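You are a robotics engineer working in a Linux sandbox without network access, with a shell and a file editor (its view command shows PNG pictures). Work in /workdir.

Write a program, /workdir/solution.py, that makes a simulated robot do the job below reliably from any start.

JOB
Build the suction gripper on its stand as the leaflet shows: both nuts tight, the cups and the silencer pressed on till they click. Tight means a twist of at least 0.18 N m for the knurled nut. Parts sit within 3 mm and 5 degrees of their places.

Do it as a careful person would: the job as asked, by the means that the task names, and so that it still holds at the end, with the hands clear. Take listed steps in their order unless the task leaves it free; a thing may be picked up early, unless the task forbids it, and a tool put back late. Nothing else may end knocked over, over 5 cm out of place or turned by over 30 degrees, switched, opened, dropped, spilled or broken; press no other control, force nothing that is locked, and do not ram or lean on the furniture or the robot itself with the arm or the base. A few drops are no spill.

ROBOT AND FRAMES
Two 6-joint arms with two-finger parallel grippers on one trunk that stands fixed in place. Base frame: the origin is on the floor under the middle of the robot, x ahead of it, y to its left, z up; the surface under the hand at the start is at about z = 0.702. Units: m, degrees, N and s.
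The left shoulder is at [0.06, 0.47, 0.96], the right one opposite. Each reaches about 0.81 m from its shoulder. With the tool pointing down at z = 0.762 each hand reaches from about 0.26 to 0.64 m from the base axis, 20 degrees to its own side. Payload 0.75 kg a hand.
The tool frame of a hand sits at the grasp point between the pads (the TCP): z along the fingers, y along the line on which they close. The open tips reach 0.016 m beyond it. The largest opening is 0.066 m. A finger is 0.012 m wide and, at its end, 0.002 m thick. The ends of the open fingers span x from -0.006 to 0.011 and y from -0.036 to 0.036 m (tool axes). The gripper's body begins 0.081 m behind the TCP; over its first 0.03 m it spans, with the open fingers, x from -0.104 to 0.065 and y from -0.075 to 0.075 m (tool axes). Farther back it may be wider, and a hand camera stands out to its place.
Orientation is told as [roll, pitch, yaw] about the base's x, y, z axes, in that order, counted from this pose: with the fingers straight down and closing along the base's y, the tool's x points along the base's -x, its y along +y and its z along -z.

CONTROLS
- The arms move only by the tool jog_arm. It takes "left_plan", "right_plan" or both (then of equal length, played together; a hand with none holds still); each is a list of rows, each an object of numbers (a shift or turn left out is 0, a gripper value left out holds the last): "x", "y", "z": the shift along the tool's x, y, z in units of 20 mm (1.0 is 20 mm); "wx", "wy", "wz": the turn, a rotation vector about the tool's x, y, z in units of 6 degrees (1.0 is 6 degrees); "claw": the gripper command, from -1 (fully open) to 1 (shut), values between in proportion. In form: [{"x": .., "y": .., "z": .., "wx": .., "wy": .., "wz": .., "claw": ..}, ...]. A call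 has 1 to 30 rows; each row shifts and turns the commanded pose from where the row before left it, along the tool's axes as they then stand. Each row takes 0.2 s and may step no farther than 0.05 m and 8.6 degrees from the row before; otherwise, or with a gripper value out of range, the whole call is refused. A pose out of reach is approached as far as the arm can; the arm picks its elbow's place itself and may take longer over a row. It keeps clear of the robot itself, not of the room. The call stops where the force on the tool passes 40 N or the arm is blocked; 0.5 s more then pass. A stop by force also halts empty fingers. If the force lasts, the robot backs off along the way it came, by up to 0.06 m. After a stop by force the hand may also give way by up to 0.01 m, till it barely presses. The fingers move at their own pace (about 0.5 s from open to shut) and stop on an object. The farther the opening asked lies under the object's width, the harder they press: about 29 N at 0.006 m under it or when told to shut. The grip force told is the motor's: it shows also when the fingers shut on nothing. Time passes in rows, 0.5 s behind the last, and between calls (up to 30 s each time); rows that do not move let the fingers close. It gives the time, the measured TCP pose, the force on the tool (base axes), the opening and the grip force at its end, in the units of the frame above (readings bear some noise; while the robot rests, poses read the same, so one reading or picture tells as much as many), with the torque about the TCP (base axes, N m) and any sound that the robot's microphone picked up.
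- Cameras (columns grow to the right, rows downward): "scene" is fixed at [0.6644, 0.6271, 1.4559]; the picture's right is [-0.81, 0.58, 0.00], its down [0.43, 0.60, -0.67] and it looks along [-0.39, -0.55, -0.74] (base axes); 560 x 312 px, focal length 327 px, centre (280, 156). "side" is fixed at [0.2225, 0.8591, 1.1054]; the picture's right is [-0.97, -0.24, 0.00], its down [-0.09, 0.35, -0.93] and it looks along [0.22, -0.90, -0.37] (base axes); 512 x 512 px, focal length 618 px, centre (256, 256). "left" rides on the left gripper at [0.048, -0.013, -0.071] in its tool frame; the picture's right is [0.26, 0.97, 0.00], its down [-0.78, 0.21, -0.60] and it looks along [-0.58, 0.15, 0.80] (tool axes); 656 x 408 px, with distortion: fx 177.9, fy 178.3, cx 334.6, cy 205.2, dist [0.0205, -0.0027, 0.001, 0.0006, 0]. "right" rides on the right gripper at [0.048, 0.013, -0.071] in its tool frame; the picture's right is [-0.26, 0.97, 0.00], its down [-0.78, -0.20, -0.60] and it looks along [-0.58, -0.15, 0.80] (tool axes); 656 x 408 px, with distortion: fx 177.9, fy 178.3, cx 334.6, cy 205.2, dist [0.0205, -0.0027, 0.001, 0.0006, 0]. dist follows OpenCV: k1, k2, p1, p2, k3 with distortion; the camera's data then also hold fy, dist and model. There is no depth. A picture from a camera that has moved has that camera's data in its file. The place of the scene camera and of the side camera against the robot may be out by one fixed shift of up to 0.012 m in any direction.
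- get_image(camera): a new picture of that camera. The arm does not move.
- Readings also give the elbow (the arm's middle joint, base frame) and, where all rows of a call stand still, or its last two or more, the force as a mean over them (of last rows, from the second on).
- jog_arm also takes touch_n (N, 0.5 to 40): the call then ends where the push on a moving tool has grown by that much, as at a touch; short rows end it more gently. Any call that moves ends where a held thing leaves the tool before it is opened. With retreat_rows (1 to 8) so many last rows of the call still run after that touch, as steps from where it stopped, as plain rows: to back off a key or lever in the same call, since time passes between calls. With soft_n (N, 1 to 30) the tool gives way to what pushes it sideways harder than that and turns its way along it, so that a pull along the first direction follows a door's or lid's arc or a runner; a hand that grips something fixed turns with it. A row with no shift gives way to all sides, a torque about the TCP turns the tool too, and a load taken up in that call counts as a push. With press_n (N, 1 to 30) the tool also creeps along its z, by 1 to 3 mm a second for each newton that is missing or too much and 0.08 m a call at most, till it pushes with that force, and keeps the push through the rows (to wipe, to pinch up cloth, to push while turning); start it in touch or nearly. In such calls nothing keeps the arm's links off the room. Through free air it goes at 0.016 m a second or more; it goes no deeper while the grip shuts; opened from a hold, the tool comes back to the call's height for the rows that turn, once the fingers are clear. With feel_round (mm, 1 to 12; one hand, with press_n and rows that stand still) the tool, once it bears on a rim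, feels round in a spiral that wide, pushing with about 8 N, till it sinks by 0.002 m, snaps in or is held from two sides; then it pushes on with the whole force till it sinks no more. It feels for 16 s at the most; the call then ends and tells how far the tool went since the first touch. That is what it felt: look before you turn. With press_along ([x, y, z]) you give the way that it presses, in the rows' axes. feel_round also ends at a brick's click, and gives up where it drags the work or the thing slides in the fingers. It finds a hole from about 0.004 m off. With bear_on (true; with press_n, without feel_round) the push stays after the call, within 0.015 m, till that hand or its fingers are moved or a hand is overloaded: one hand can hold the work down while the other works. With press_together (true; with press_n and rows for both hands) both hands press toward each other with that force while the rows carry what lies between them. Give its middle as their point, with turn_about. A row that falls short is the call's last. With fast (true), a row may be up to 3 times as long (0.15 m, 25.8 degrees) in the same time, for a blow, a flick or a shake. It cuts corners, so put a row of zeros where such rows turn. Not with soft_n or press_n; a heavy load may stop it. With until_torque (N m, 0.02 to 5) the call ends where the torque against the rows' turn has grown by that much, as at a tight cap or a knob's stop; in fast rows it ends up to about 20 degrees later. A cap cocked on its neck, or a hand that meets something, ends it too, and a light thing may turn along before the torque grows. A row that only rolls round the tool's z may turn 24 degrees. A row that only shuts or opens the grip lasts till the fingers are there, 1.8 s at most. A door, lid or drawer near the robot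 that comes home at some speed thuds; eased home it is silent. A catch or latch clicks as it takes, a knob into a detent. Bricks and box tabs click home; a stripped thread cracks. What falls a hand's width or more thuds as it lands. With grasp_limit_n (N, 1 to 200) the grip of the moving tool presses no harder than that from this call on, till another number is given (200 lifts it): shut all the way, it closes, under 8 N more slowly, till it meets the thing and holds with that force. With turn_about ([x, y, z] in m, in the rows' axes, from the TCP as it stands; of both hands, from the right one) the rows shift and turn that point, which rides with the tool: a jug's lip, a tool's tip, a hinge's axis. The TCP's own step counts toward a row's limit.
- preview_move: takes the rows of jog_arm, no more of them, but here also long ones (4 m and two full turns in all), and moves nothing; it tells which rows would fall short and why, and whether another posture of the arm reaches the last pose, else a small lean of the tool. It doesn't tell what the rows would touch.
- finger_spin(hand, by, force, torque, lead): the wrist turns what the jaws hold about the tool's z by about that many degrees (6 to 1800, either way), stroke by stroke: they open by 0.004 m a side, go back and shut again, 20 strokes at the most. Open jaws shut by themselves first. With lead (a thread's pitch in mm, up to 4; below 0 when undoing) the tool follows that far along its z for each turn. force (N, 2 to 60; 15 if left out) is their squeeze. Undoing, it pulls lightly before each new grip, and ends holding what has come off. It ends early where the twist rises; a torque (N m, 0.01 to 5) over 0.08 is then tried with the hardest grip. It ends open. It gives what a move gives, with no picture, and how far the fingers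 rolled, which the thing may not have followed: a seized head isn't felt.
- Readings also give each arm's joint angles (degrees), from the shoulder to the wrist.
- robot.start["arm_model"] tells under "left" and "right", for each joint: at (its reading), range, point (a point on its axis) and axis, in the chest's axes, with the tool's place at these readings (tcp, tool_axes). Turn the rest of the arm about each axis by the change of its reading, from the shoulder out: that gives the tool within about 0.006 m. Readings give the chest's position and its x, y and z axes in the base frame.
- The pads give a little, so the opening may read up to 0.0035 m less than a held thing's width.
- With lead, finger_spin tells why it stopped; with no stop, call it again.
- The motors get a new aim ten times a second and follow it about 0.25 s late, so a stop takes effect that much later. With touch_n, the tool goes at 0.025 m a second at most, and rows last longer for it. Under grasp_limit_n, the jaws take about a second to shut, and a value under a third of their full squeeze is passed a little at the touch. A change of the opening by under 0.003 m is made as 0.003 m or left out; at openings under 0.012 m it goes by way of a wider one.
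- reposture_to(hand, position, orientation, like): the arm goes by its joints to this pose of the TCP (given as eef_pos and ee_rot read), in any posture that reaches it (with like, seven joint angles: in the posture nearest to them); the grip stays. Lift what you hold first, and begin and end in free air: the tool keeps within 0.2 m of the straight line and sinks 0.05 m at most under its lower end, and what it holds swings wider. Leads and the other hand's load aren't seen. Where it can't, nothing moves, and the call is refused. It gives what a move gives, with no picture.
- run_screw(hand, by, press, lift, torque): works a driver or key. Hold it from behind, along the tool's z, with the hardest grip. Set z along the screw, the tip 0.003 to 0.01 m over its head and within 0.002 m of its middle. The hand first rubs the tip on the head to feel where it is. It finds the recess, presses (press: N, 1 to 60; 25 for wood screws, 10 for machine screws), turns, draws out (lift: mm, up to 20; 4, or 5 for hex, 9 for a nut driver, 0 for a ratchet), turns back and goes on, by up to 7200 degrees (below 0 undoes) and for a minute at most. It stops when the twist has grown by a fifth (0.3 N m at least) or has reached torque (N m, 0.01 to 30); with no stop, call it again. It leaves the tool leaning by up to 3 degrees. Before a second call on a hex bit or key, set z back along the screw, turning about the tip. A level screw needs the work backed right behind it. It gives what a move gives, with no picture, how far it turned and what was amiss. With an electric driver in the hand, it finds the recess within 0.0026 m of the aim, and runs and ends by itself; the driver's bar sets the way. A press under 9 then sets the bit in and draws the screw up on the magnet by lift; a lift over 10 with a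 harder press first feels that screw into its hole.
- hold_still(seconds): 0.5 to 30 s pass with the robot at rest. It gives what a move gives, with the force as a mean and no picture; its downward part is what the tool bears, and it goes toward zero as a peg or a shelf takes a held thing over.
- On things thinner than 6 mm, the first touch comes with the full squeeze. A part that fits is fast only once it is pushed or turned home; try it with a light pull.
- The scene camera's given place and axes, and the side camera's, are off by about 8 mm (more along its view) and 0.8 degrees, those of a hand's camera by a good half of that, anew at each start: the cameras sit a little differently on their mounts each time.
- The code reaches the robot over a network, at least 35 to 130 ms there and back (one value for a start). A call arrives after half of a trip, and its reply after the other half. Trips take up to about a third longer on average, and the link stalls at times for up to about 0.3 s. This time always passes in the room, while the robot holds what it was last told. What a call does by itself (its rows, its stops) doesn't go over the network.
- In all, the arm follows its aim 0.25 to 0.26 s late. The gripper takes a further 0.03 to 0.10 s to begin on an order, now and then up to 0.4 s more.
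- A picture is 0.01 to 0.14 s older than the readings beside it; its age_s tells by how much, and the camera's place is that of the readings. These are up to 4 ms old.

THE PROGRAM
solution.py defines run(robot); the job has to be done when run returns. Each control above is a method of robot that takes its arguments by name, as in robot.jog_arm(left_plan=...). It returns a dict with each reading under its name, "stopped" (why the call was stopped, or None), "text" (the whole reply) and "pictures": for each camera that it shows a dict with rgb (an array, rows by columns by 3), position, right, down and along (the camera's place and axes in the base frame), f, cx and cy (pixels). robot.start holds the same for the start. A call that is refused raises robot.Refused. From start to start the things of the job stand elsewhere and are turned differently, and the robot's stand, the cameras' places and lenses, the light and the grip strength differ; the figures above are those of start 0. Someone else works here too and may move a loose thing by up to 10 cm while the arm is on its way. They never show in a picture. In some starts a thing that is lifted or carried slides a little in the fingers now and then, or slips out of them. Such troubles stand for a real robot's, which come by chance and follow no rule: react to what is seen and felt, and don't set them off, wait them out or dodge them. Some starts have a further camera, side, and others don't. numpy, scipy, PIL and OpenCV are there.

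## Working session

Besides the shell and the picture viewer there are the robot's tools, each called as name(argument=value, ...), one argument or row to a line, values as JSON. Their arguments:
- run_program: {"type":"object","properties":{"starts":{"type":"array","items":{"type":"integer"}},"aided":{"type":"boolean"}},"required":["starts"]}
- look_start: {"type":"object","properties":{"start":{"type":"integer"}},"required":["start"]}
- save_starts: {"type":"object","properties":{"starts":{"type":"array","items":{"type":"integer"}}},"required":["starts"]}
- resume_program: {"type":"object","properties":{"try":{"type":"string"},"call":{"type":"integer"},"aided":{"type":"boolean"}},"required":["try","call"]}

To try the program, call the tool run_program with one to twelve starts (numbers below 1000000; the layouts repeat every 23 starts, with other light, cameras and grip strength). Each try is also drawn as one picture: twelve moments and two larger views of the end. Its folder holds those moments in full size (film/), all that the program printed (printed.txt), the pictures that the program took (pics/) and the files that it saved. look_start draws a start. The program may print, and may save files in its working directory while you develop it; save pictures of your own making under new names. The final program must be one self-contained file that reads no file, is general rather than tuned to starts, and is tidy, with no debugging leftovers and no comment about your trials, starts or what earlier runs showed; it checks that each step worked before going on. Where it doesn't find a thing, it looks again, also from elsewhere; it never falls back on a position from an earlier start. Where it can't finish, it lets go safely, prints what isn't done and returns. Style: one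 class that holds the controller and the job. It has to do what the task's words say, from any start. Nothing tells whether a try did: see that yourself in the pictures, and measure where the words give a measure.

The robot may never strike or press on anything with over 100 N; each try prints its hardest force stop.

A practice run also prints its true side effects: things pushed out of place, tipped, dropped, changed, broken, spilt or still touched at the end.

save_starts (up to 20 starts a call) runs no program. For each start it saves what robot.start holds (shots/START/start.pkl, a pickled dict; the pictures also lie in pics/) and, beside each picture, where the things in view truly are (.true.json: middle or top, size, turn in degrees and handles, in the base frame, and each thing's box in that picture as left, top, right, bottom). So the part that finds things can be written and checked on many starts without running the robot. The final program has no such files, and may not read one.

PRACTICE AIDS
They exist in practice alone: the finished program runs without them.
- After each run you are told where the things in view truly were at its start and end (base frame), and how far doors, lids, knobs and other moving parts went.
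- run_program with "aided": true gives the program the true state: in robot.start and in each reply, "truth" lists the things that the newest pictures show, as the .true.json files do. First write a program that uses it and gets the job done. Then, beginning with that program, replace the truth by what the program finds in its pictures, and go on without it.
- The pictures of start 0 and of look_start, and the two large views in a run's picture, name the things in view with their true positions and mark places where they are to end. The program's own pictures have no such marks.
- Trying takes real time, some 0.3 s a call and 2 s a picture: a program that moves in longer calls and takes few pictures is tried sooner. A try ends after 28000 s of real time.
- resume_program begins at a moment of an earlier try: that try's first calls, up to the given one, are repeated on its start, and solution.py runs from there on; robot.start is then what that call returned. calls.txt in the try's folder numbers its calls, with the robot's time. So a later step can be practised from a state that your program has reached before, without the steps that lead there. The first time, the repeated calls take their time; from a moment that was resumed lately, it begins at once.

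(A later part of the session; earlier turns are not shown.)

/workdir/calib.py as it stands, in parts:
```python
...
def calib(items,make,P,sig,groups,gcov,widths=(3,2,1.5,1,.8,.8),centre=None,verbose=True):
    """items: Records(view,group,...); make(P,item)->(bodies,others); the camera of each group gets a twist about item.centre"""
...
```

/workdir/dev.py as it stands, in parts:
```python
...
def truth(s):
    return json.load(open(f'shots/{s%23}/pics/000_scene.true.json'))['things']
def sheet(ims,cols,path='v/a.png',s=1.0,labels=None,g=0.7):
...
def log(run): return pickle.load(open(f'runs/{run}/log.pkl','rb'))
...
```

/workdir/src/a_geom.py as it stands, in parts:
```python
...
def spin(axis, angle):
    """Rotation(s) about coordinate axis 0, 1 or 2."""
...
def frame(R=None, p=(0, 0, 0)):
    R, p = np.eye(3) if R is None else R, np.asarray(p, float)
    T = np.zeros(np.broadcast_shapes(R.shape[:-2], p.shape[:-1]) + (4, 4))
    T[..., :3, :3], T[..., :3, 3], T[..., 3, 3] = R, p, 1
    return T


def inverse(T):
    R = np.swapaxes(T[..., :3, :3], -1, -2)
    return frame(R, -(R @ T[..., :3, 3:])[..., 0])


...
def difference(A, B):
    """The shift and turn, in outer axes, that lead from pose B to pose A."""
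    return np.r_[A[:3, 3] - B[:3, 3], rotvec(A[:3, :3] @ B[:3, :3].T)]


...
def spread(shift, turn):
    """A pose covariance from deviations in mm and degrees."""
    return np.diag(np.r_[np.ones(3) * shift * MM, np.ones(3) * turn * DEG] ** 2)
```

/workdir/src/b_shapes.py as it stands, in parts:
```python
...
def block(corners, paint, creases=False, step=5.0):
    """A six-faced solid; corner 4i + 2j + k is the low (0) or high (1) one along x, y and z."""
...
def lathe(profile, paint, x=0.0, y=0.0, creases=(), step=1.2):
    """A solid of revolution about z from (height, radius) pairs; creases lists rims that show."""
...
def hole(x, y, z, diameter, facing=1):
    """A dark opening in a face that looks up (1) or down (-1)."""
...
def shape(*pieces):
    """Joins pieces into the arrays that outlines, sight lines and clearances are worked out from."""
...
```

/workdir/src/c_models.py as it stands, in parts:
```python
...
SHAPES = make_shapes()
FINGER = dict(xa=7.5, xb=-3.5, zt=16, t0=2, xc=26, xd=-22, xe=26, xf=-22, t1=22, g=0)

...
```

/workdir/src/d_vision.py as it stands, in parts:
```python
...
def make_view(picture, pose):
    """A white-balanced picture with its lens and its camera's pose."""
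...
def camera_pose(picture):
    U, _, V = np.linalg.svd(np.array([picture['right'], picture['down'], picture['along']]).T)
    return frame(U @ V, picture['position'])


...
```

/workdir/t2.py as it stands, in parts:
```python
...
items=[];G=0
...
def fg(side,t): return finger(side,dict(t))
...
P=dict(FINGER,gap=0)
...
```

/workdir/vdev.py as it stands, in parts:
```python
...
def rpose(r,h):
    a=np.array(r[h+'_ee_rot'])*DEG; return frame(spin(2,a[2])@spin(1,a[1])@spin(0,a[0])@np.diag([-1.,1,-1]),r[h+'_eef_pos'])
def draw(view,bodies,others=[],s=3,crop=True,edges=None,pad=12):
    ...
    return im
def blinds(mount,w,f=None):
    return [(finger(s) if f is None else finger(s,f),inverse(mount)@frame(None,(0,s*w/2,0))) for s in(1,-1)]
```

View /workdir/v/a.png

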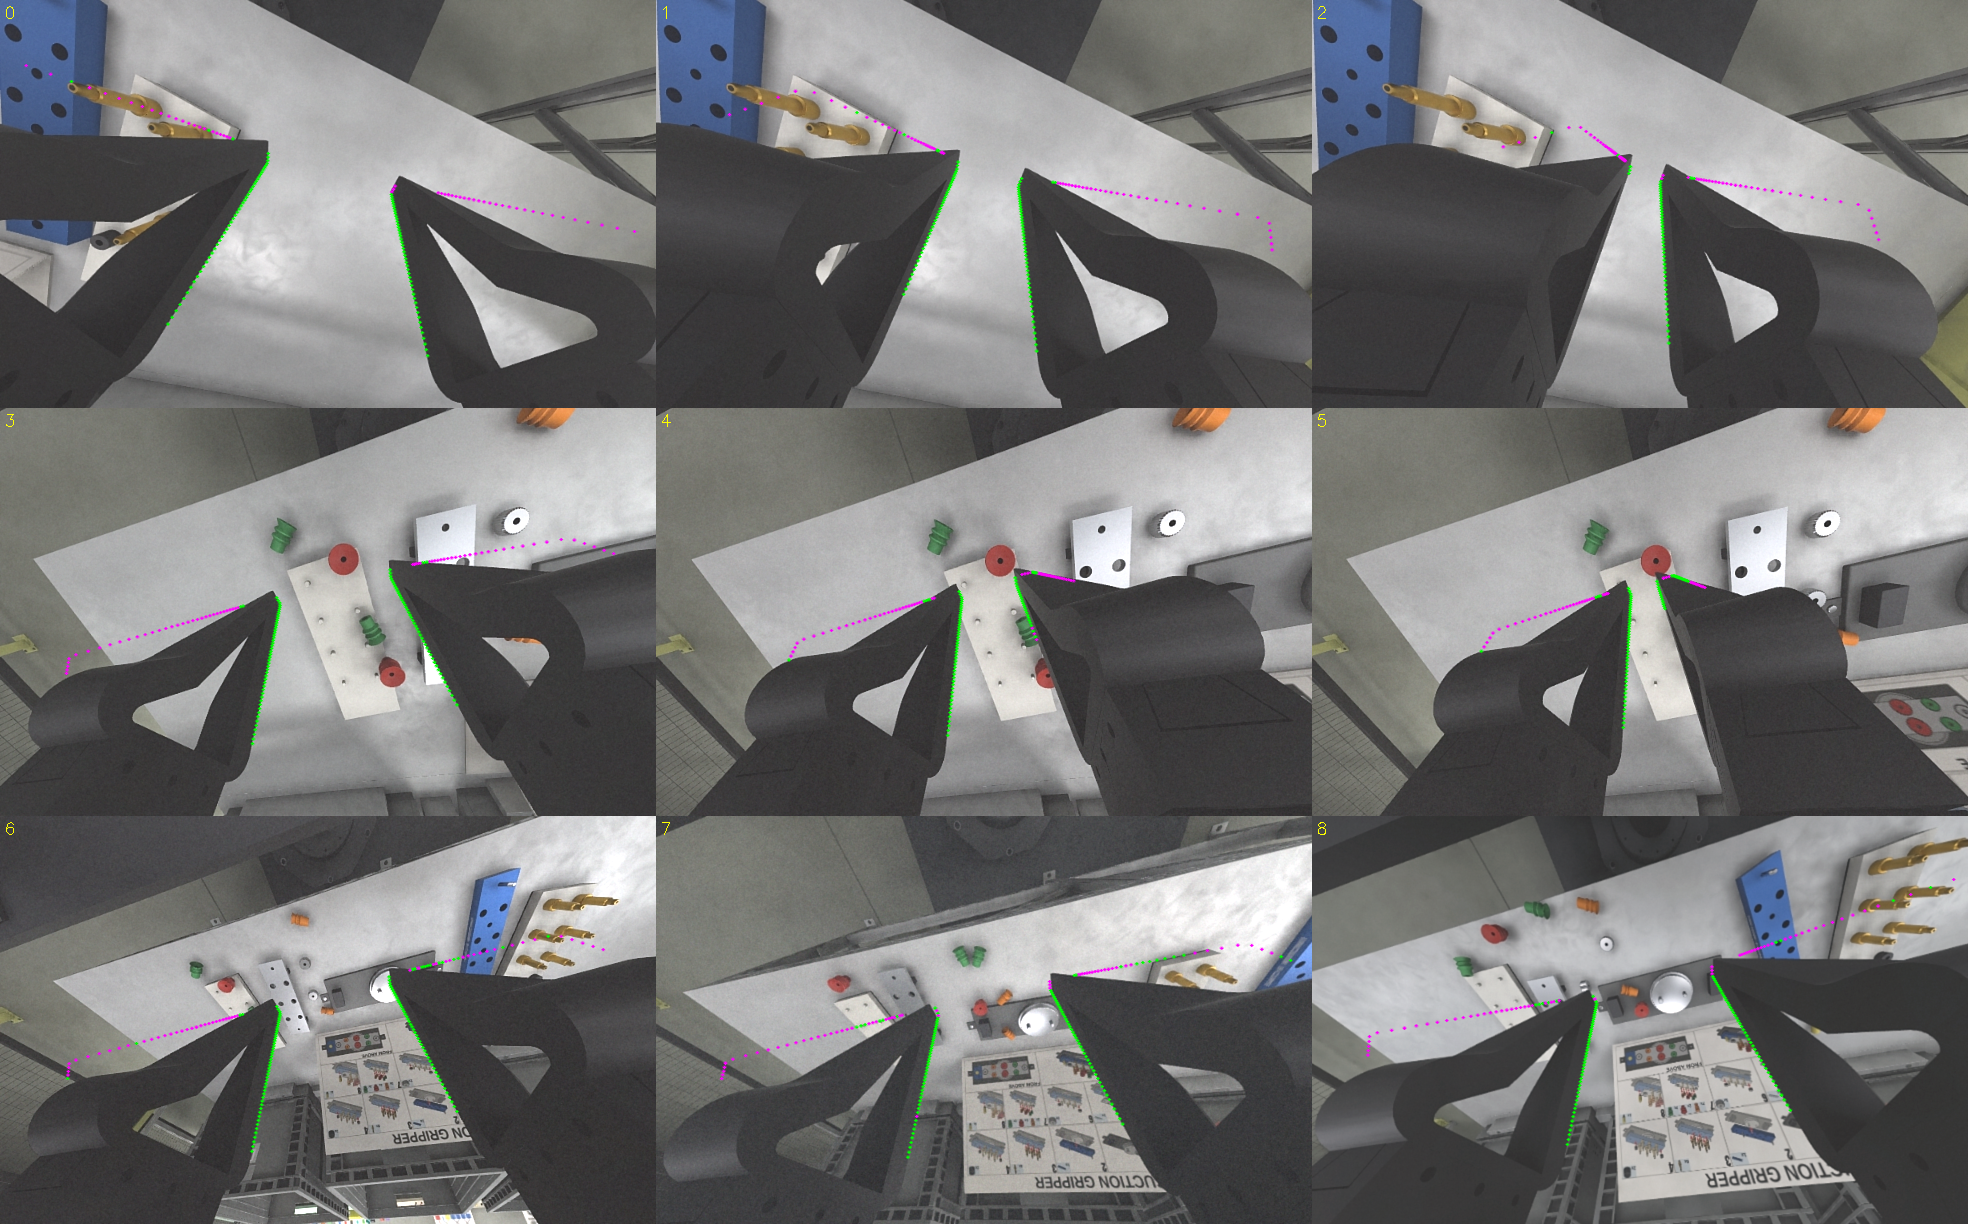

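```bash
cd /workdir && cat > t3.py <<'EOF'
from t2 import *
def make(P,it):
    Q=dict(P); Q['xc']=Q['xe']+Q['dx']; Q['xf']=Q['xd']+2
    return [(fg(s,tuple(Q.items())),frame(None,(0,s*(it.w/2+P['gap']*MM),0))) for s in(1,-1)],[]
P.update(xd=-24,xe=26,dx=0,xa=8,xb=-3,t0=1.5,g=6,t1=22)
groups=np.zeros((G,6))
for rep in range(3):
  for k in range(G):
    its=[it for it in items if it.group==k]; R=[]
    for it in its: it.view.T=it.T0; R.append(fit(it.view,make(P,it)[0],[],it.centre,spread(5,.6)))
    groups[k]=np.median([r.step for r in R],0)
  calib(items,make,P,dict(xa=1,xb=1,t0=.5,xd=3,xe=2,t1=2,g=2,gap=.5,zt=1),groups,spread(4,.5),widths=(2,1.5,1,.8))
  print(groups.mean(0)*[1e3,1e3,1e3,57,57,57],groups.std(0)*[1e3,1e3,1e3,57,57,57])
print(groups[:12]*[1e3,1e3,1e3,57,57,57]); print(np.array([it.e.found.mean() for it in items]))
pickle.dump((P,groups),open('fing.pkl','wb'))
sheet([draw(it.view,None,s=1,crop=False,edges=it.e) for it in [items[i] for i in (0,2,3,5,7,8)]],3,g=1)
EOF
time python3 t3.py
```

```text
2 share 0.804 rms 0.371 {'xa': 8.61, 'xb': -1.37, 't0': 1.9, 'xd': -25.26, 'xe': 22.74, 't1': 27.23, 'g': 6.58, 'gap': -0.03, 'zt': 15.68}
1.5 share 0.954 rms 0.290 {'xa': 8.52, 'xb': -1.31, 't0': 1.87, 'xd': -25.24, 'xe': 22.06, 't1': 29.35, 'g': 6.62, 'gap': -0.06, 'zt': 15.77}
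1 share 0.961 rms 0.265 {'xa': 8.53, 'xb': -1.3, 't0': 1.86, 'xd': -25.27, 'xe': 21.77, 't1': 30.26, 'g': 6.65, 'gap': -0.07, 'zt': 15.72}
0.8 share 0.961 rms 0.258 {'xa': 8.52, 'xb': -1.3, 't0': 1.88, 'xd': -25.26, 'xe': 21.66, 't1': 30.6, 'g': 6.65, 'gap': -0.07, 'zt': 15.69}
sd {'xa': 0.42, 'xb': 0.42, 't0': 0.06, 'xd': 0.46, 'xe': 0.43, 't1': 0.26, 'g': 0.07, 'gap': 0.02, 'zt': 0.48}
[ 0.29 -0.12  0.14  0.03 -0.02  0.09] [3.5  2.25 3.64 0.28 0.24 0.3 ]
2 share 0.952 rms 0.275 {'xa': 8.72, 'xb': -1.11, 't0': 1.86, 'xd': -25.2, 'xe': 21.94, 't1': 30.39, 'g': 6.68, 'gap': -0.07, 'zt': 15.83}
1.5 share 0.960 rms 0.264 {'xa': 8.72, 'xb': -1.11, 't0': 1.86, 'xd': -25.21, 'xe': 21.87, 't1': 30.61, 'g': 6.7, 'gap': -0.07, 'zt': 15.81}
1 share 0.961 rms 0.261 {'xa': 8.71, 'xb': -1.12, 't0': 1.88, 'xd': -25.18, 'xe': 21.8, 't1': 30.82, 'g': 6.69, 'gap': -0.07, 'zt': 15.81}
0.8 share 0.961 rms 0.256 {'xa': 8.7, 'xb': -1.12, 't0': 1.89, 'xd': -25.16, 'xe': 21.79, 't1': 30.85, 'g': 6.68, 'gap': -0.07, 'zt': 15.8}
sd {'xa': 0.42, 'xb': 0.42, 't0': 0.06, 'xd': 0.46, 'xe': 0.43, 't1': 0.26, 'g': 0.07, 'gap': 0.02, 'zt': 0.48}
[ 0.12 -0.12  0.04  0.03 -0.03  0.09] [3.51 2.25 3.64 0.28 0.24 0.29]
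2 share 0.950 rms 0.272 {'xa': 8.79, 'xb': -1.03, 't0': 1.87, 'xd': -25.17, 'xe': 22.0, 't1': 30.49, 'g': 6.7, 'gap': -0.07, 'zt': 15.85}
1.5 share 0.961 rms 0.265 {'xa': 8.79, 'xb': -1.04, 't0': 1.86, 'xd': -25.15, 'xe': 21.94, 't1': 30.64, 'g': 6.7, 'gap': -0.07, 'zt': 15.85}
1 share 0.961 rms 0.261 {'xa': 8.78, 'xb': -1.04, 't0': 1.88, 'xd': -25.13, 'xe': 21.87, 't1': 30.85, 'g': 6.69, 'gap': -0.07, 'zt': 15.83}
0.8 share 0.961 rms 0.256 {'xa': 8.78, 'xb': -1.04, 't0': 1.9, 'xd': -25.1, 'xe': 21.85, 't1': 30.89, 'g': 6.69, 'gap': -0.07, 'zt': 15.83}
sd {'xa': 0.42, 'xb': 0.42, 't0': 0.06, 'xd': 0.46, 'xe': 0.43, 't1': 0.26, 'g': 0.07, 'gap': 0.02, 'zt': 0.48}
[ 0.05 -0.12  0.01  0.03 -0.04  0.09] [3.51 2.25 3.64 0.28 0.24 0.29]
[[ 6.91 -2.69 -3.9   0.04 -0.2   0.49]
 [-0.67 -2.12  3.18  0.23  0.04 -0.39]
 [ 4.51  2.25 -6.14 -0.19 -0.5  -0.26]
 [ 6.71 -2.95 -3.35 -0.06 -0.2   0.38]
 [-0.76 -2.55  2.96  0.11  0.04 -0.56]
 [ 2.5  -0.79  1.32 -0.28  0.18  0.22]
 [ 2.27 -0.58  3.89 -0.72  0.28  0.  ]
 [ 0.78 -2.48 -5.41  0.19 -0.21  0.64]
 [-5.33  2.41  4.25  0.07 -0.26  0.33]
 [ 6.94 -2.94 -3.41 -0.01 -0.17  0.41]
 [-0.4  -2.14  2.97  0.24  0.02 -0.46]
 [-3.2   1.55 -0.12  0.21  0.34  0.06]]
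[0.99 0.99 1.   1.   0.71 1.   0.99 0.99 1.   0.99 0.97 0.95 0.99 1.   0.94 0.96 0.99 1.   0.97 0.98 1.   0.98 0.98 0.96 0.99 0.99 0.96 0.99 1.   0.99 0.96 0.91 0.98 0.48 0.92 0.97 0.99 0.97 0.94 0.96 0.98 0.98 0.96
 0.95 0.99 0.99 0.98 0.89 0.99 0.96 0.98 0.98 0.96 0.97 0.97 0.98 0.98 0.96 0.98 0.84 0.98 0.95 0.91 0.9  0.99 0.99 1.   0.95 0.94 0.96 0.97 0.98 0.98 0.94 0.94 0.94 0.97 0.97 0.99 0.97 0.99 0.98 0.97 0.96 0.97]
real	0m12.280s
user	0m11.789s
sys	0m0.335s
```

View /workdir/v/a.png

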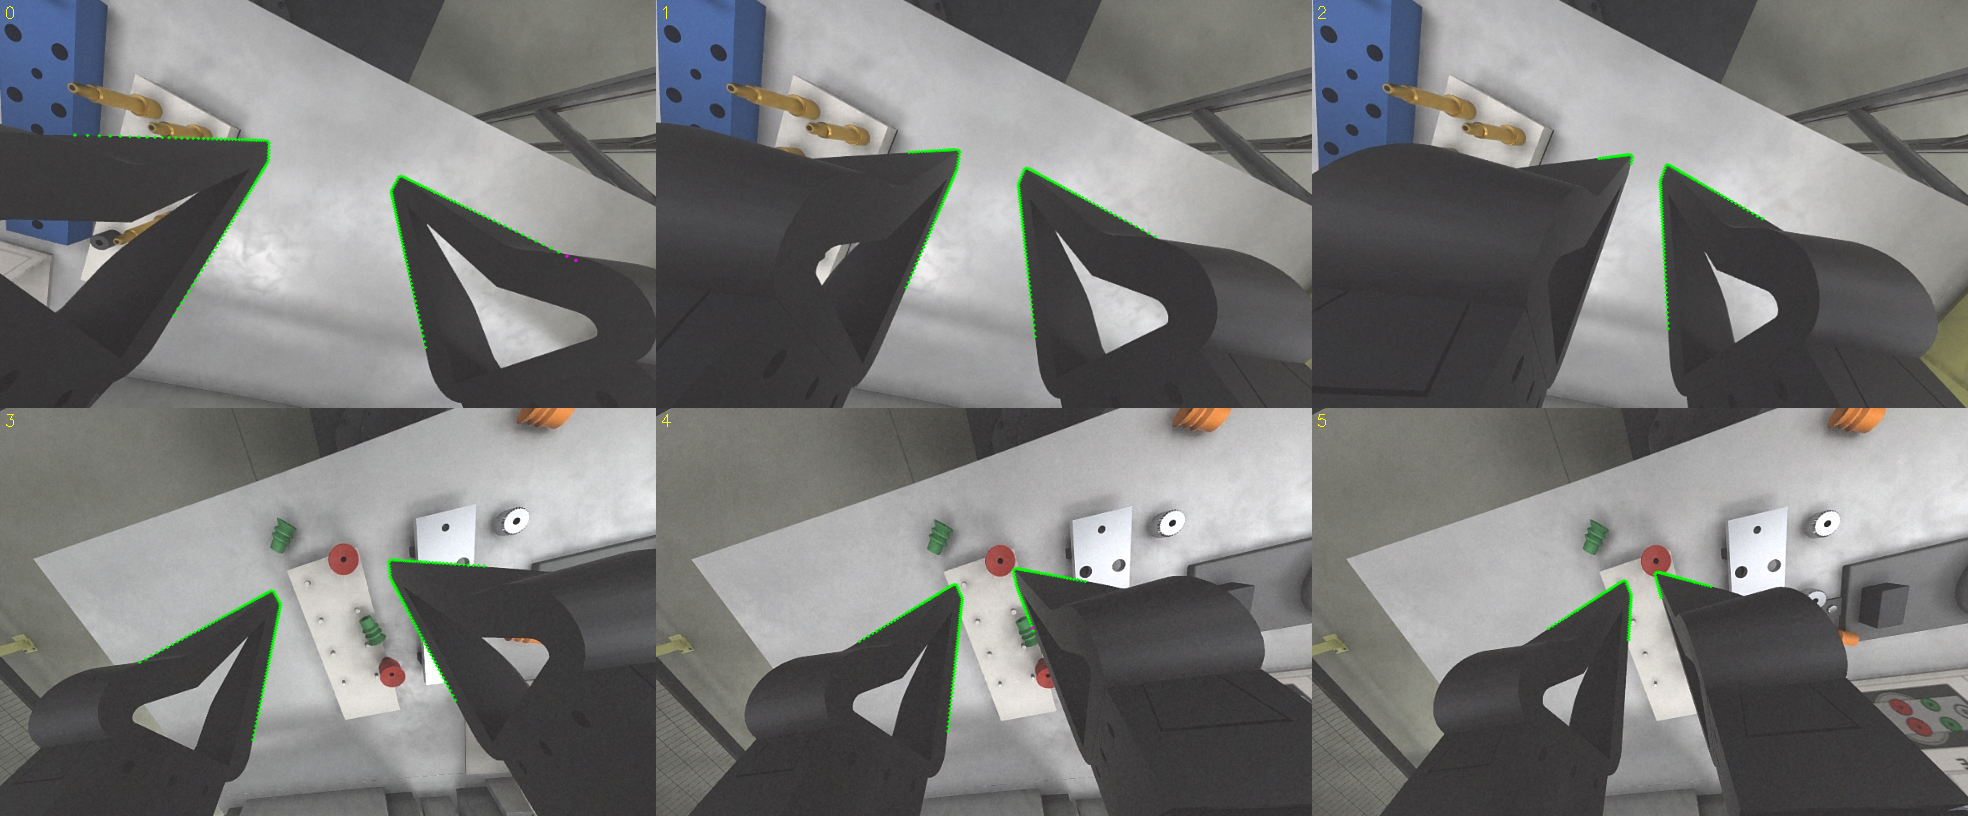

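```bash
cd /workdir && python3 - <<'EOF'
import re
s=open('src/c_models.py').read()
a=s.index('FINGER = dict'); 
s=s[:a]+'''

def finger(side):
    """One finger with its knuckle, in tool axes, with the edge of its tip on the plane y = 0."""
    corners = [(-25.3, 6.7, -50), (-1.2, 0, 16), (-23.3, 30.9, -50), (-1.2, 1.9, 16),
               (21.7, 6.7, -50), (8.6, 0, 16), (21.7, 30.9, -50), (8.6, 1.9, 16)]
    return shape(block(np.array(corners) * [1, side, 1], 'dark', step=1.5),
                 box((-27, 33), (3 * side, 34 * side), (-85, -48), 'none'))


FINGERS = {side: finger(side) for side in (1, -1)}
'''
open('src/c_models.py','w').write(s)
s=open('vdev.py').read()
a=s.index('def blinds')
s=s[:a]+'''def blinds(mount,w):
    return [(FINGERS[s],inverse(mount)@frame(None,(0,s*w/2,0))) for s in(1,-1)]
def mounts(L):
    out={}
    for h in('left','right'):
        its=[l for l in L if l['kind']=='pic' and l['tag']=='claw' and l['h']==h and l['r'][h+'_grip_width']>0.02]
        M0=inverse(rpose(its[0]['r'],h))@camera_pose(its[0]['pic']); M=M0; cov=spread(4,.4)
        for l in its:
            v=make_view(l['pic'],M); w=l['r'][h+'_grip_width']
            r=fit(v,[(FINGERS[s],frame(None,(0,s*w/2,0))) for s in(1,-1)],[],M[:3,3],cov)
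            if r.share>.8: M=inverse(r.motion)@M; cov=r.cov*1.5
        out[h]=M
    return out
SC=np.array([1e3]*3+[1/DEG]*3)
'''
open('vdev.py','w').write(s)
EOF
python3 -c "
from vdev import *
for t in truth(0): print(t)
" | cut -c1-260 | head -8
cat > t4.py <<'EOF'
from vdev import *
def tpose(t,name):
    R=spin(2,t['turn']*DEG) if 'turn' in t else np.eye(3)
    return R
EOF
ls runs/004_start0; python3 -c "
from vdev import *
import json
print(open('shots/0/pics/000_scene.true.json').read()[:600])"
```

```text
{'name': 'gripper manifold', 'centre': [0.422, 0.272, 0.729], 'size': [0.25, 0.056, 0.054], 'yaw': 0.0, 'tilt': 0, 'foot_top_z': [0.702, 0.755], 'box': [233, 196, 326, 268]}
{'name': 'keeper plate', 'centre': [0.431, -0.184, 0.72], 'size': [0.21, 0.056, 0.008], 'yaw': -3.0, 'tilt': 0, 'foot_top_z': [0.716, 0.724], 'box': [162, 114, 229, 149]}
{'name': 'suction stem', 'centre': [0.375, 0.414, 0.745], 'size': [0.018, 0.018, 0.074], 'yaw': -98.0, 'tilt': 0, 'foot_top_z': [0.708, 0.782], 'box': [329, 248, 338, 264]}
{'name': 'suction stem', 'centre': [0.369, 0.366, 0.745], 'size': [0.018, 0.018, 0.074], 'yaw': -98.0, 'tilt': 0, 'foot_top_z': [0.708, 0.782], 'box': [318, 231, 326, 247]}
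{'name': 'suction stem', 'centre': [0.425, 0.407, 0.745], 'size': [0.018, 0.018, 0.074], 'yaw': -98.0, 'tilt': 0, 'foot_top_z': [0.708, 0.782], 'box': [311, 258, 320, 274]}
{'name': 'suction stem', 'centre': [0.419, 0.359, 0.745], 'size': [0.018, 0.018, 0.074], 'yaw': -98.0, 'tilt': 0, 'foot_top_z': [0.708, 0.782], 'box': [300, 240, 308, 256]}
{'name': 'suction stem', 'centre': [0.474, 0.4, 0.745], 'size': [0.018, 0.018, 0.074], 'yaw': -98.0, 'tilt': 0, 'foot_top_z': [0.708, 0.782], 'box': [293, 269, 301, 284]}
{'name': 'suction stem', 'centre': [0.468, 0.353, 0.745], 'size': [0.018, 0.018, 0.074], 'yaw': -98.0, 'tilt': 0, 'foot_top_z': [0.708, 0.782], 'box': [282, 250, 290, 266]}
calls.txt
film
film.png
log.pkl
pics
printed.txt
solution.py
{"time_s": 0.0, "things": [{"name": "gripper manifold", "centre": [0.422, 0.272, 0.729], "size": [0.25, 0.056, 0.054], "yaw": 0.0, "tilt": 0, "foot_top_z": [0.702, 0.755], "box": [233, 196, 326, 268]}, {"name": "keeper plate", "centre": [0.431, -0.184, 0.72], "size": [0.21, 0.056, 0.008], "yaw": -3.0, "tilt": 0, "foot_top_z": [0.716, 0.724], "box": [162, 114, 229, 149]}, {"name": "suction stem", "centre": [0.375, 0.414, 0.745], "size": [0.018, 0.018, 0.074], "yaw": -98.0, "tilt": 0, "foot_top_z": [0.708, 0.782], "box": [329, 248, 338, 264]}, {"name": "suction stem", "centre": [0.369, 0.366, 0.
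```

```bash
cd /workdir && cat > t4.py <<'EOF'
from vdev import *
res=[];out=[]
for s in (0,4,19):
    L=log(f'004_start{s}'); M=mounts(L); tr=truth(s)
    for tag,name,kind in(('man','gripper manifold','manifold'),('keep','keeper plate','keeper')):
        t=[t for t in tr if t['name']==name][0]
        Ts=[]
        for flip in (0,180):
            R=spin(2,(t['yaw']+flip)*DEG); c=np.array(t['centre']); c[2]=t['foot_top_z'][0]
            Ts.append(frame(R,c-R@[0.02*(kind=='manifold'),0,0]))
        T=Ts[0]; prev=None
        for i,l in enumerate(L):
            if l['kind']=='pic' and l['tag']==tag:
                h=l['h']; A=rpose(l['r'],h); v=make_view(l['pic'],A@M[h]); v.blinds=blinds(M[h],l['r'][h+'_grip_width'])
                r=fit(v,[(SHAPES[kind],T)],[],A[:3,3]-A[:3,2]*.1,spread(6,2.2))
                true=inverse(r.motion)@A; d=difference(true,A)
                q=np.radians(np.delete(l['r'][h+'_joint angles'],2))
                print(s,h,'%.2f %d'%(r.share,r.count),d*SC,'sd',np.sqrt(np.diag(r.cov))*SC,np.round(q/DEG))
                res.append(dict(s=s,h=h,q=q,A=A,true=true,share=r.share,count=r.count,cov=r.cov,info=r.info,c=A[:3,3]-A[:3,2]*.1,i=i,M=M[h],cmd=l['cmd']))
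                if s==0 and len(out)<24 and r.edges is not None: out.append(draw(v,None,s=330,edges=r.edges))
pickle.dump(res,open('loc.pkl','wb')); sheet(out,6,g=1)
EOF
python3 t4.py | cut -c1-150 | awk 'NR<=32 || NR%4==0'
```

```text
0 left 1.00 279 [-2.07 -2.29  3.53  0.22  1.65  7.16] sd [0.59 1.14 0.2  0.27 0.13 0.05] [ 32.  23.  98.  -8.  72. -30.]
0 left 0.99 219 [-1.3   6.44  0.08 -2.69  2.22  7.62] sd [0.65 1.93 0.8  0.41 0.17 0.07] [ 43.  -5. 131. -28.  43.  44.]
0 left 1.00 286 [ 0.75 -0.84  6.67 -0.93  2.84  6.37] sd [0.67 2.49 0.2  0.58 0.15 0.05] [23. 30. 86. 12. 81. 19.]
0 left 1.00 295 [-1.02  3.49  5.43 -2.08  3.05  6.84] sd [0.91 1.86 0.61 0.34 0.19 0.06] [ 38.   9. 106.   4.  72.  27.]
0 left 1.00 194 [ 1.05  3.8   2.17 -2.94  3.43  7.02] sd [0.69 2.22 0.46 0.51 0.17 0.06] [ 32.  11. 115.   4.  37. -32.]
0 left 1.00 276 [-1.36  2.78  0.39 -2.26  2.76  7.19] sd [0.79 2.69 0.46 0.53 0.17 0.06] [ 38.  -0. 121. -12.  45.  51.]
0 left 0.96 301 [ 1.26  4.56  2.79 -2.75  2.96  7.59] sd [0.47 0.88 0.48 0.23 0.12 0.06] [ 26.   2. 134.  -3.  23. -18.]
0 left 1.00 284 [-2.08  1.32  3.6  -0.95  1.65  7.27] sd [0.4  1.58 0.17 0.44 0.1  0.04] [ 32.  28.  98.  -5.  74. -13.]
0 left 1.00 276 [ 1.17 -1.09  4.03 -1.81  4.01  6.8 ] sd [0.61 1.04 0.46 0.21 0.14 0.04] [ 33.  -2. 124.  12.  43. -46.]
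0 left 1.00 233 [-0.47  2.29  2.56 -1.96  2.46  7.39] sd [0.54 2.01 0.19 0.54 0.14 0.05] [ 28.  24. 101.  -0.  54.  -5.]
0 left 0.99 272 [ 4.9   0.44  5.91 -2.54  3.91  7.03] sd [0.57 0.67 0.33 0.18 0.15 0.05] [ 21.   6. 133.  39.  32. -71.]
0 left 0.86 294 [ 7.03  1.66  8.82 -4.03  3.21  6.16] sd [0.78 0.65 0.47 0.15 0.11 0.09] [  -4.   10.  121.   44.   51. -129.]
0 left 0.88 301 [ 6.01  0.68  8.71 -3.39  3.41  6.34] sd [0.68 0.65 0.43 0.16 0.11 0.08] [   1.    9.  122.   39.   53. -129.]
0 left 0.97 234 [  2.   -12.93  10.95   2.48   3.09   7.49] sd [0.92 1.41 0.67 0.29 0.2  0.06] [ 27.  -0. 125. -12.  43.  24.]
0 left 0.97 273 [ -0.65 -24.42  12.29   5.41   1.68   6.84] sd [1.08 1.73 0.54 0.34 0.2  0.06] [ 24.  14. 101.  -6.  78. -10.]
0 left 0.99 219 [ 0.02 -0.19  5.06 -2.31  1.68  7.3 ] sd [0.93 1.02 0.61 0.24 0.15 0.11] [  7.  15. 109.   2.  54. -61.]
0 right 0.92 234 [-0.34  5.87  1.57  0.77 -2.31 -0.01] sd [0.53 1.05 0.46 0.3  0.14 0.06] [ 33.  22. 106.   2.  48.  15.]
0 right 1.00 240 [-5.74  9.23  3.82  2.21 -1.01  0.88] sd [0.25 0.85 0.29 0.25 0.09 0.04] [ 52.  18. 120. -22.  20.  31.]
0 right 0.99 283 [-0.81  4.79  3.06  1.35 -2.25  0.18] sd [0.74 1.01 0.46 0.24 0.15 0.07] [ 32.  10. 116.   1.  35. -22.]
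0 right 1.00 238 [-1.83  7.87 -1.21  1.41 -1.46  0.28] sd [0.54 1.42 0.39 0.36 0.14 0.05] [ 47.  30.  90.  -8.  75. -52.]
0 right 1.00 247 [-0.3   4.4  -3.43  1.15 -2.01 -0.35] sd [1.18 3.36 0.5  0.71 0.24 0.07] [ 35.  44.  55.   5. 105.  29.]
0 right 0.49 87 [-7.98  3.52  3.69  3.51 -0.51  1.23] sd [1.72 4.06 0.96 0.87 0.36 0.11] [ 42.  12. 113. -24.  36.  37.]
0 right 1.00 250 [-1.07  6.53  1.17  1.89 -1.59  0.07] sd [0.95 2.66 0.6  0.53 0.19 0.05] [ 47.  20.  91.  -1.  70. -23.]
0 right 1.00 248 [-0.32  5.31 -2.53  1.17 -2.05 -0.21] sd [0.89 2.62 0.27 0.61 0.2  0.06] [37. 34. 79.  6. 87. 12.]
0 right 0.97 279 [-2.76  7.98  3.41  2.41 -1.35  0.42] sd [1.16 1.33 1.05 0.31 0.2  0.14] [ 58.  30.  80. -16.  68. 109.]
0 right 0.35 75 [ 5.44  1.18 -9.23 -0.22  3.51  4.7 ] sd [2.97 1.53 1.89 0.37 0.4  0.34] [ 57.  52.  41. -17.  72.  61.]
0 right 0.96 240 [-1.71  6.23 -1.56  1.57 -1.93 -0.76] sd [1.52 1.47 1.01 0.34 0.24 0.16] [ 47.  58.  29.  13. 106.  66.]
0 right 0.98 157 [-1.26  6.91  3.22  2.12 -1.69 -0.12] sd [0.99 0.7  1.01 0.22 0.19 0.13] [50. 49. 52. -1. 74. 11.]
0 right 0.95 129 [-0.83  8.43  4.66  2.49 -1.36 -0.45] sd [2.61 1.78 1.94 0.39 0.3  0.31] [60. 57. 29. -4. 93. 82.]
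0 right 0.86 247 [-5.64  9.14 -1.53  1.74 -0.54  1.46] sd [0.39 0.45 0.75 0.17 0.09 0.1 ] [ 66.  35.  90. -36.  48.  74.]
0 right 0.00 0 [0. 0. 0. 0. 0. 0.] sd [6.  6.  6.  2.2 2.2 2.2] [ 44.  36.  80.  17.  50. -50.]
0 right 0.45 96 [ 3.28  7.85  5.48  2.02 -1.71  0.01] sd [0.8  1.8  1.04 0.53 0.19 0.08] [48. 34. 88.  0. 53.  2.]
4 left 1.00 280 [ 3.24  6.98  8.27 -2.69  0.27 -2.37] sd [1.11 2.1  0.83 0.38 0.24 0.07] [ 39.  10. 105.   4.  72.  29.]
4 left 1.00 284 [ 0.67 -0.82  1.39 -0.43 -0.16 -2.65] sd [0.4  1.71 0.18 0.47 0.1  0.04] [ 33.  28.  97.  -5.  74. -12.]
4 left 0.85 285 [ 0.33  2.09  1.7   0.68 -1.28 -2.32] sd [1.03 0.75 0.72 0.19 0.13 0.14] [  -6.    8.  123.   43.   52. -132.]
4 left 0.86 166 [ 2.18  0.82  4.46  0.51 -0.6  -2.9 ] sd [1.39 1.15 0.92 0.28 0.2  0.18] [  5.  13. 113.   2.  52. -63.]
4 right 1.00 218 [ 1.11 -1.31  0.26 -0.61  0.58  4.05] sd [0.59 1.53 0.4  0.39 0.15 0.05] [ 46.  29.  92.  -8.  74. -53.]
4 right 1.00 247 [ 1.2  -1.01 -0.58  0.12  0.04  3.86] sd [0.97 2.64 0.29 0.62 0.22 0.06] [36. 33. 80.  6. 87. 11.]
4 right 0.90 149 [ 0.61 -1.81  3.84  0.   -0.7   3.45] sd [2.04 1.51 1.75 0.35 0.25 0.24] [59. 54. 34. -3. 90. 81.]
4 right 1.00 218 [-0.84 -1.95  1.56  0.18 -0.48  4.01] sd [0.59 0.59 0.64 0.2  0.13 0.09] [53. 40. 77.  2. 64. 23.]
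19 left 0.96 196 [  3.63 -10.33  11.19   5.     0.12  -3.24] sd [0.53 1.1  0.63 0.26 0.16 0.08] [ 41.  -0. 137. -44.  32.  67.]
19 left 1.00 240 [ 2.24  0.1   1.57  2.11 -1.29 -2.99] sd [0.6  2.02 0.37 0.47 0.14 0.06] [ 42.  10. 116.   3.  57.  39.]
19 left 0.94 320 [ 1.73  0.8   7.92  3.45 -0.3  -2.55] sd [0.89 1.44 1.19 0.28 0.16 0.1 ] [ 23. -36. 149.  -1.  50.  21.]
19 left 0.89 212 [ 3.81 -3.47  8.21  2.53 -1.65 -2.54] sd [0.78 1.45 1.23 0.29 0.19 0.1 ] [ 49. -24. 146. -42.  51.  68.]
19 right 1.00 250 [-0.22  3.77 -0.04 -0.22 -1.93 -0.22] sd [0.57 1.47 0.25 0.37 0.14 0.06] [36. 27. 94.  1. 57. -6.]
19 right 0.95 237 [-1.31  4.87 -0.77 -0.14 -2.08 -0.08] sd [0.7  1.21 0.57 0.33 0.17 0.09] [ 40.  19. 108.  -3.  56. -56.]
19 right 0.00 0 [0. 0. 0. 0. 0. 0.] sd [6.  6.  6.  2.2 2.2 2.2] [ 56.  36.  65.   8.  59. -16.]
19 right 0.97 195 [-3.95  7.12  2.6   1.18 -1.74  0.01] sd [0.65 0.5  0.88 0.16 0.13 0.13] [ 57.  42.  73. -10.  43.  50.]
```

View /workdir/v/a.png

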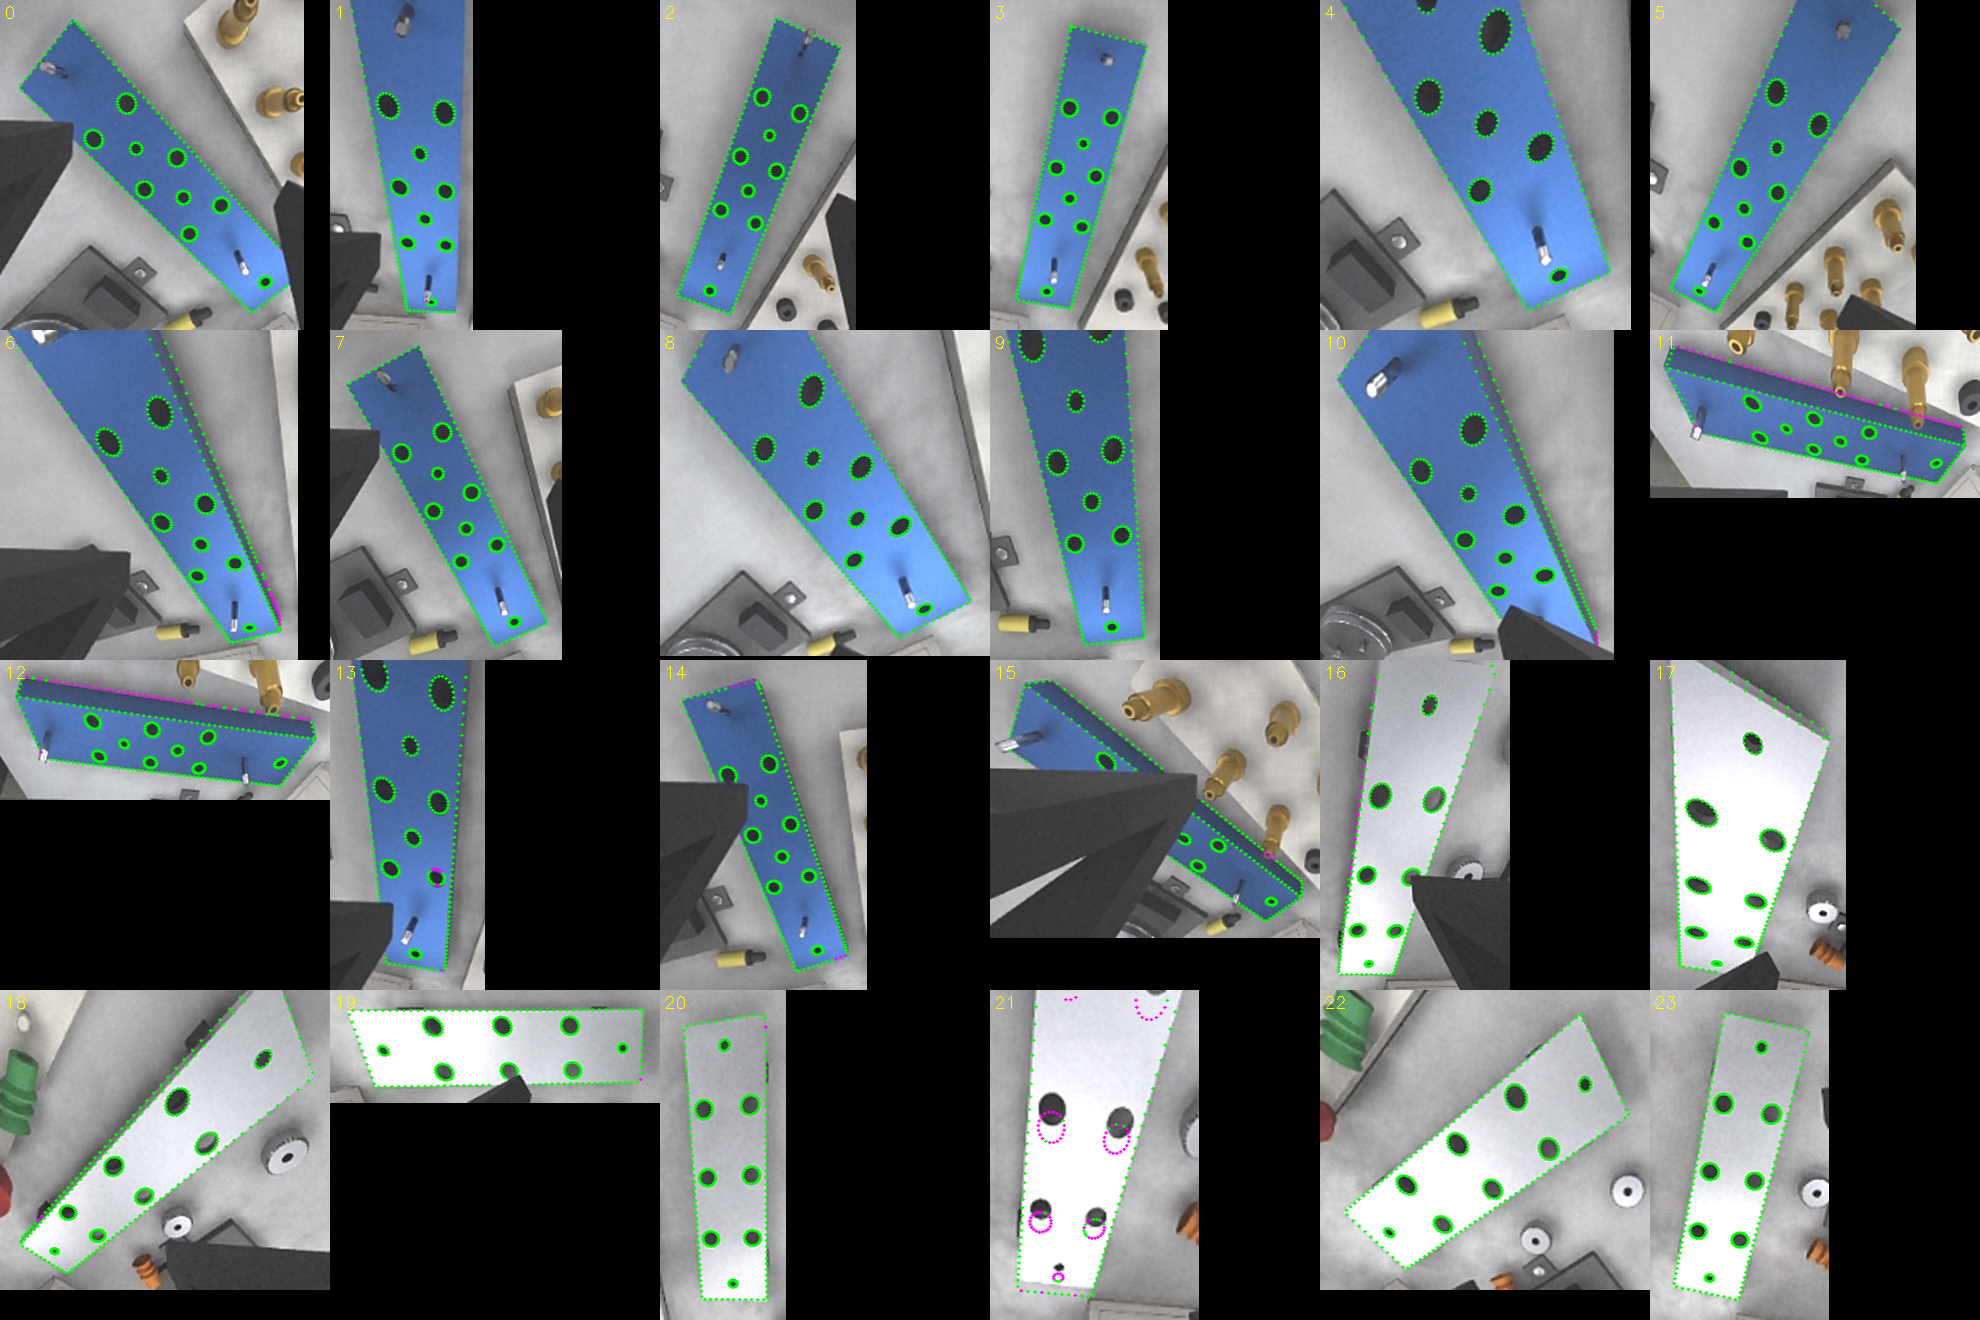

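```bash
cd /workdir && cat > t5.py <<'EOF'
from calib import *
import functools
res=pickle.load(open('loc.pkl','rb')); logs={s:log(f'004_start{s}') for s in(0,4,19)}
def objpose(s,kind):
    t=[t for t in truth(s) if t['name']=={'manifold':'gripper manifold','keeper':'keeper plate'}[kind]][0]
    R=spin(2,t['yaw']*DEG); c=np.array(t['centre']); c[2]=t['foot_top_z'][0]; return frame(R,c-R@[0.02*(kind=='manifold'),0,0])
def getitems(h,thr=.8):
    items=[]
    for r in res:
        if r['h']==h and r['share']>thr and r['count']>120:
            l=logs[r['s']][r['i']]; T0=r['true']@r['M']; v=make_view(l['pic'],T0); v.blinds=blinds(r['M'],l['r'][h+'_grip_width'])
            items.append(Record(view=v,T0=T0,centre=T0[:3,3],group=len(items),s=r['s'],r=r))
    return items
@functools.lru_cache(100)
def man(t):
    p=Record(**dict(t)); seats=[(x*p.px,y*p.py) for x in(-1,0,1) for y in(1,-1)]
    return shape(box((p.x0,p.x0+250),(-p.w,p.w),(24-p.h,24),'blue',True),*[lathe([(24,3),(53.5,3)],'none',x) for x in STUDS],
       *[hole(x,y,24,p.d) for x,y in seats],hole(p.pa,0,24,p.da),hole(p.pb,0,24,p.db),hole(p.port,0,24,p.dp))
@functools.lru_cache(100)
def kee(t):
    p=Record(**dict(t)); seats=[(x*p.px,y*p.py) for x in(-1,0,1) for y in(1,-1)]
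    return shape(box((-105,105),(-p.w,p.w),(8-p.h,8),'metal',True),*[hole(x,y,8,p.d) for x,y in seats],*[hole(x*p.s,0,8,p.ds) for x in(1,-1)])
if __name__=='__main__':
    items=getitems('left'); P=dict(x0=-105,w=28,h=22,px=50,py=17,d=12.5,pa=25,pb=-25,da=10.5,db=8.5,port=128.5,dp=10.5); g=np.zeros((len(items),6))
    T={s:objpose(s,'manifold') for s in logs}
    calib(items,lambda P,it:([(man(tuple(P.items())),T[it.s])],[]),P,{k:2 for k in P},g,spread(20,4),widths=(2,1.5,1,.8,.8))
    items=getitems('right'); P=dict(w=28,h=8,px=50,py=17,d=13,s=90,ds=7); g=np.zeros((len(items),6))
    T={s:objpose(s,'keeper') for s in logs}
    calib(items,lambda P,it:([(kee(tuple(P.items())),T[it.s])],[]),P,{k:2 for k in P},g,spread(20,4),widths=(2,1,.8))
EOF
python3 t5.py
```

```text
2 share 0.977 rms 0.250 {'x0': -104.82, 'w': 27.79, 'h': 21.26, 'px': 50.09, 'py': 16.98, 'd': 12.14, 'pa': 25.03, 'pb': -25.08, 'da': 10.02, 'db': 8.16, 'port': 128.39, 'dp': 9.72}
1.5 share 0.983 rms 0.202 {'x0': -104.81, 'w': 27.79, 'h': 21.26, 'px': 50.09, 'py': 16.98, 'd': 12.14, 'pa': 25.03, 'pb': -25.08, 'da': 10.01, 'db': 8.15, 'port': 128.38, 'dp': 9.73}
1 share 0.984 rms 0.203 {'x0': -104.82, 'w': 27.8, 'h': 21.26, 'px': 50.08, 'py': 16.98, 'd': 12.13, 'pa': 25.03, 'pb': -25.07, 'da': 10.01, 'db': 8.15, 'port': 128.36, 'dp': 9.73}
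0.8 share 0.983 rms 0.200 {'x0': -104.83, 'w': 27.81, 'h': 21.25, 'px': 50.08, 'py': 16.98, 'd': 12.13, 'pa': 25.04, 'pb': -25.07, 'da': 10.01, 'db': 8.14, 'port': 128.35, 'dp': 9.73}
0.8 share 0.982 rms 0.198 {'x0': -104.83, 'w': 27.82, 'h': 21.25, 'px': 50.08, 'py': 16.98, 'd': 12.13, 'pa': 25.04, 'pb': -25.07, 'da': 10.01, 'db': 8.14, 'port': 128.36, 'dp': 9.73}
sd {'x0': 0.06, 'w': 0.02, 'h': 0.07, 'px': 0.02, 'py': 0.02, 'd': 0.02, 'pa': 0.04, 'pb': 0.03, 'da': 0.05, 'db': 0.05, 'port': 0.07, 'dp': 0.07}
2 share 0.942 rms 0.229 {'w': 27.83, 'h': 7.33, 'px': 50.04, 'py': 16.91, 'd': 12.87, 's': 90.12, 'ds': 6.86}
1 share 0.966 rms 0.254 {'w': 27.86, 'h': 7.73, 'px': 50.06, 'py': 16.93, 'd': 12.88, 's': 90.14, 'ds': 6.86}
0.8 share 0.970 rms 0.236 {'w': 27.89, 'h': 7.88, 'px': 50.06, 'py': 16.94, 'd': 12.89, 's': 90.14, 'ds': 6.86}
sd {'w': 0.02, 'h': 0.05, 'px': 0.02, 'py': 0.01, 'd': 0.02, 's': 0.03, 'ds': 0.04}
```

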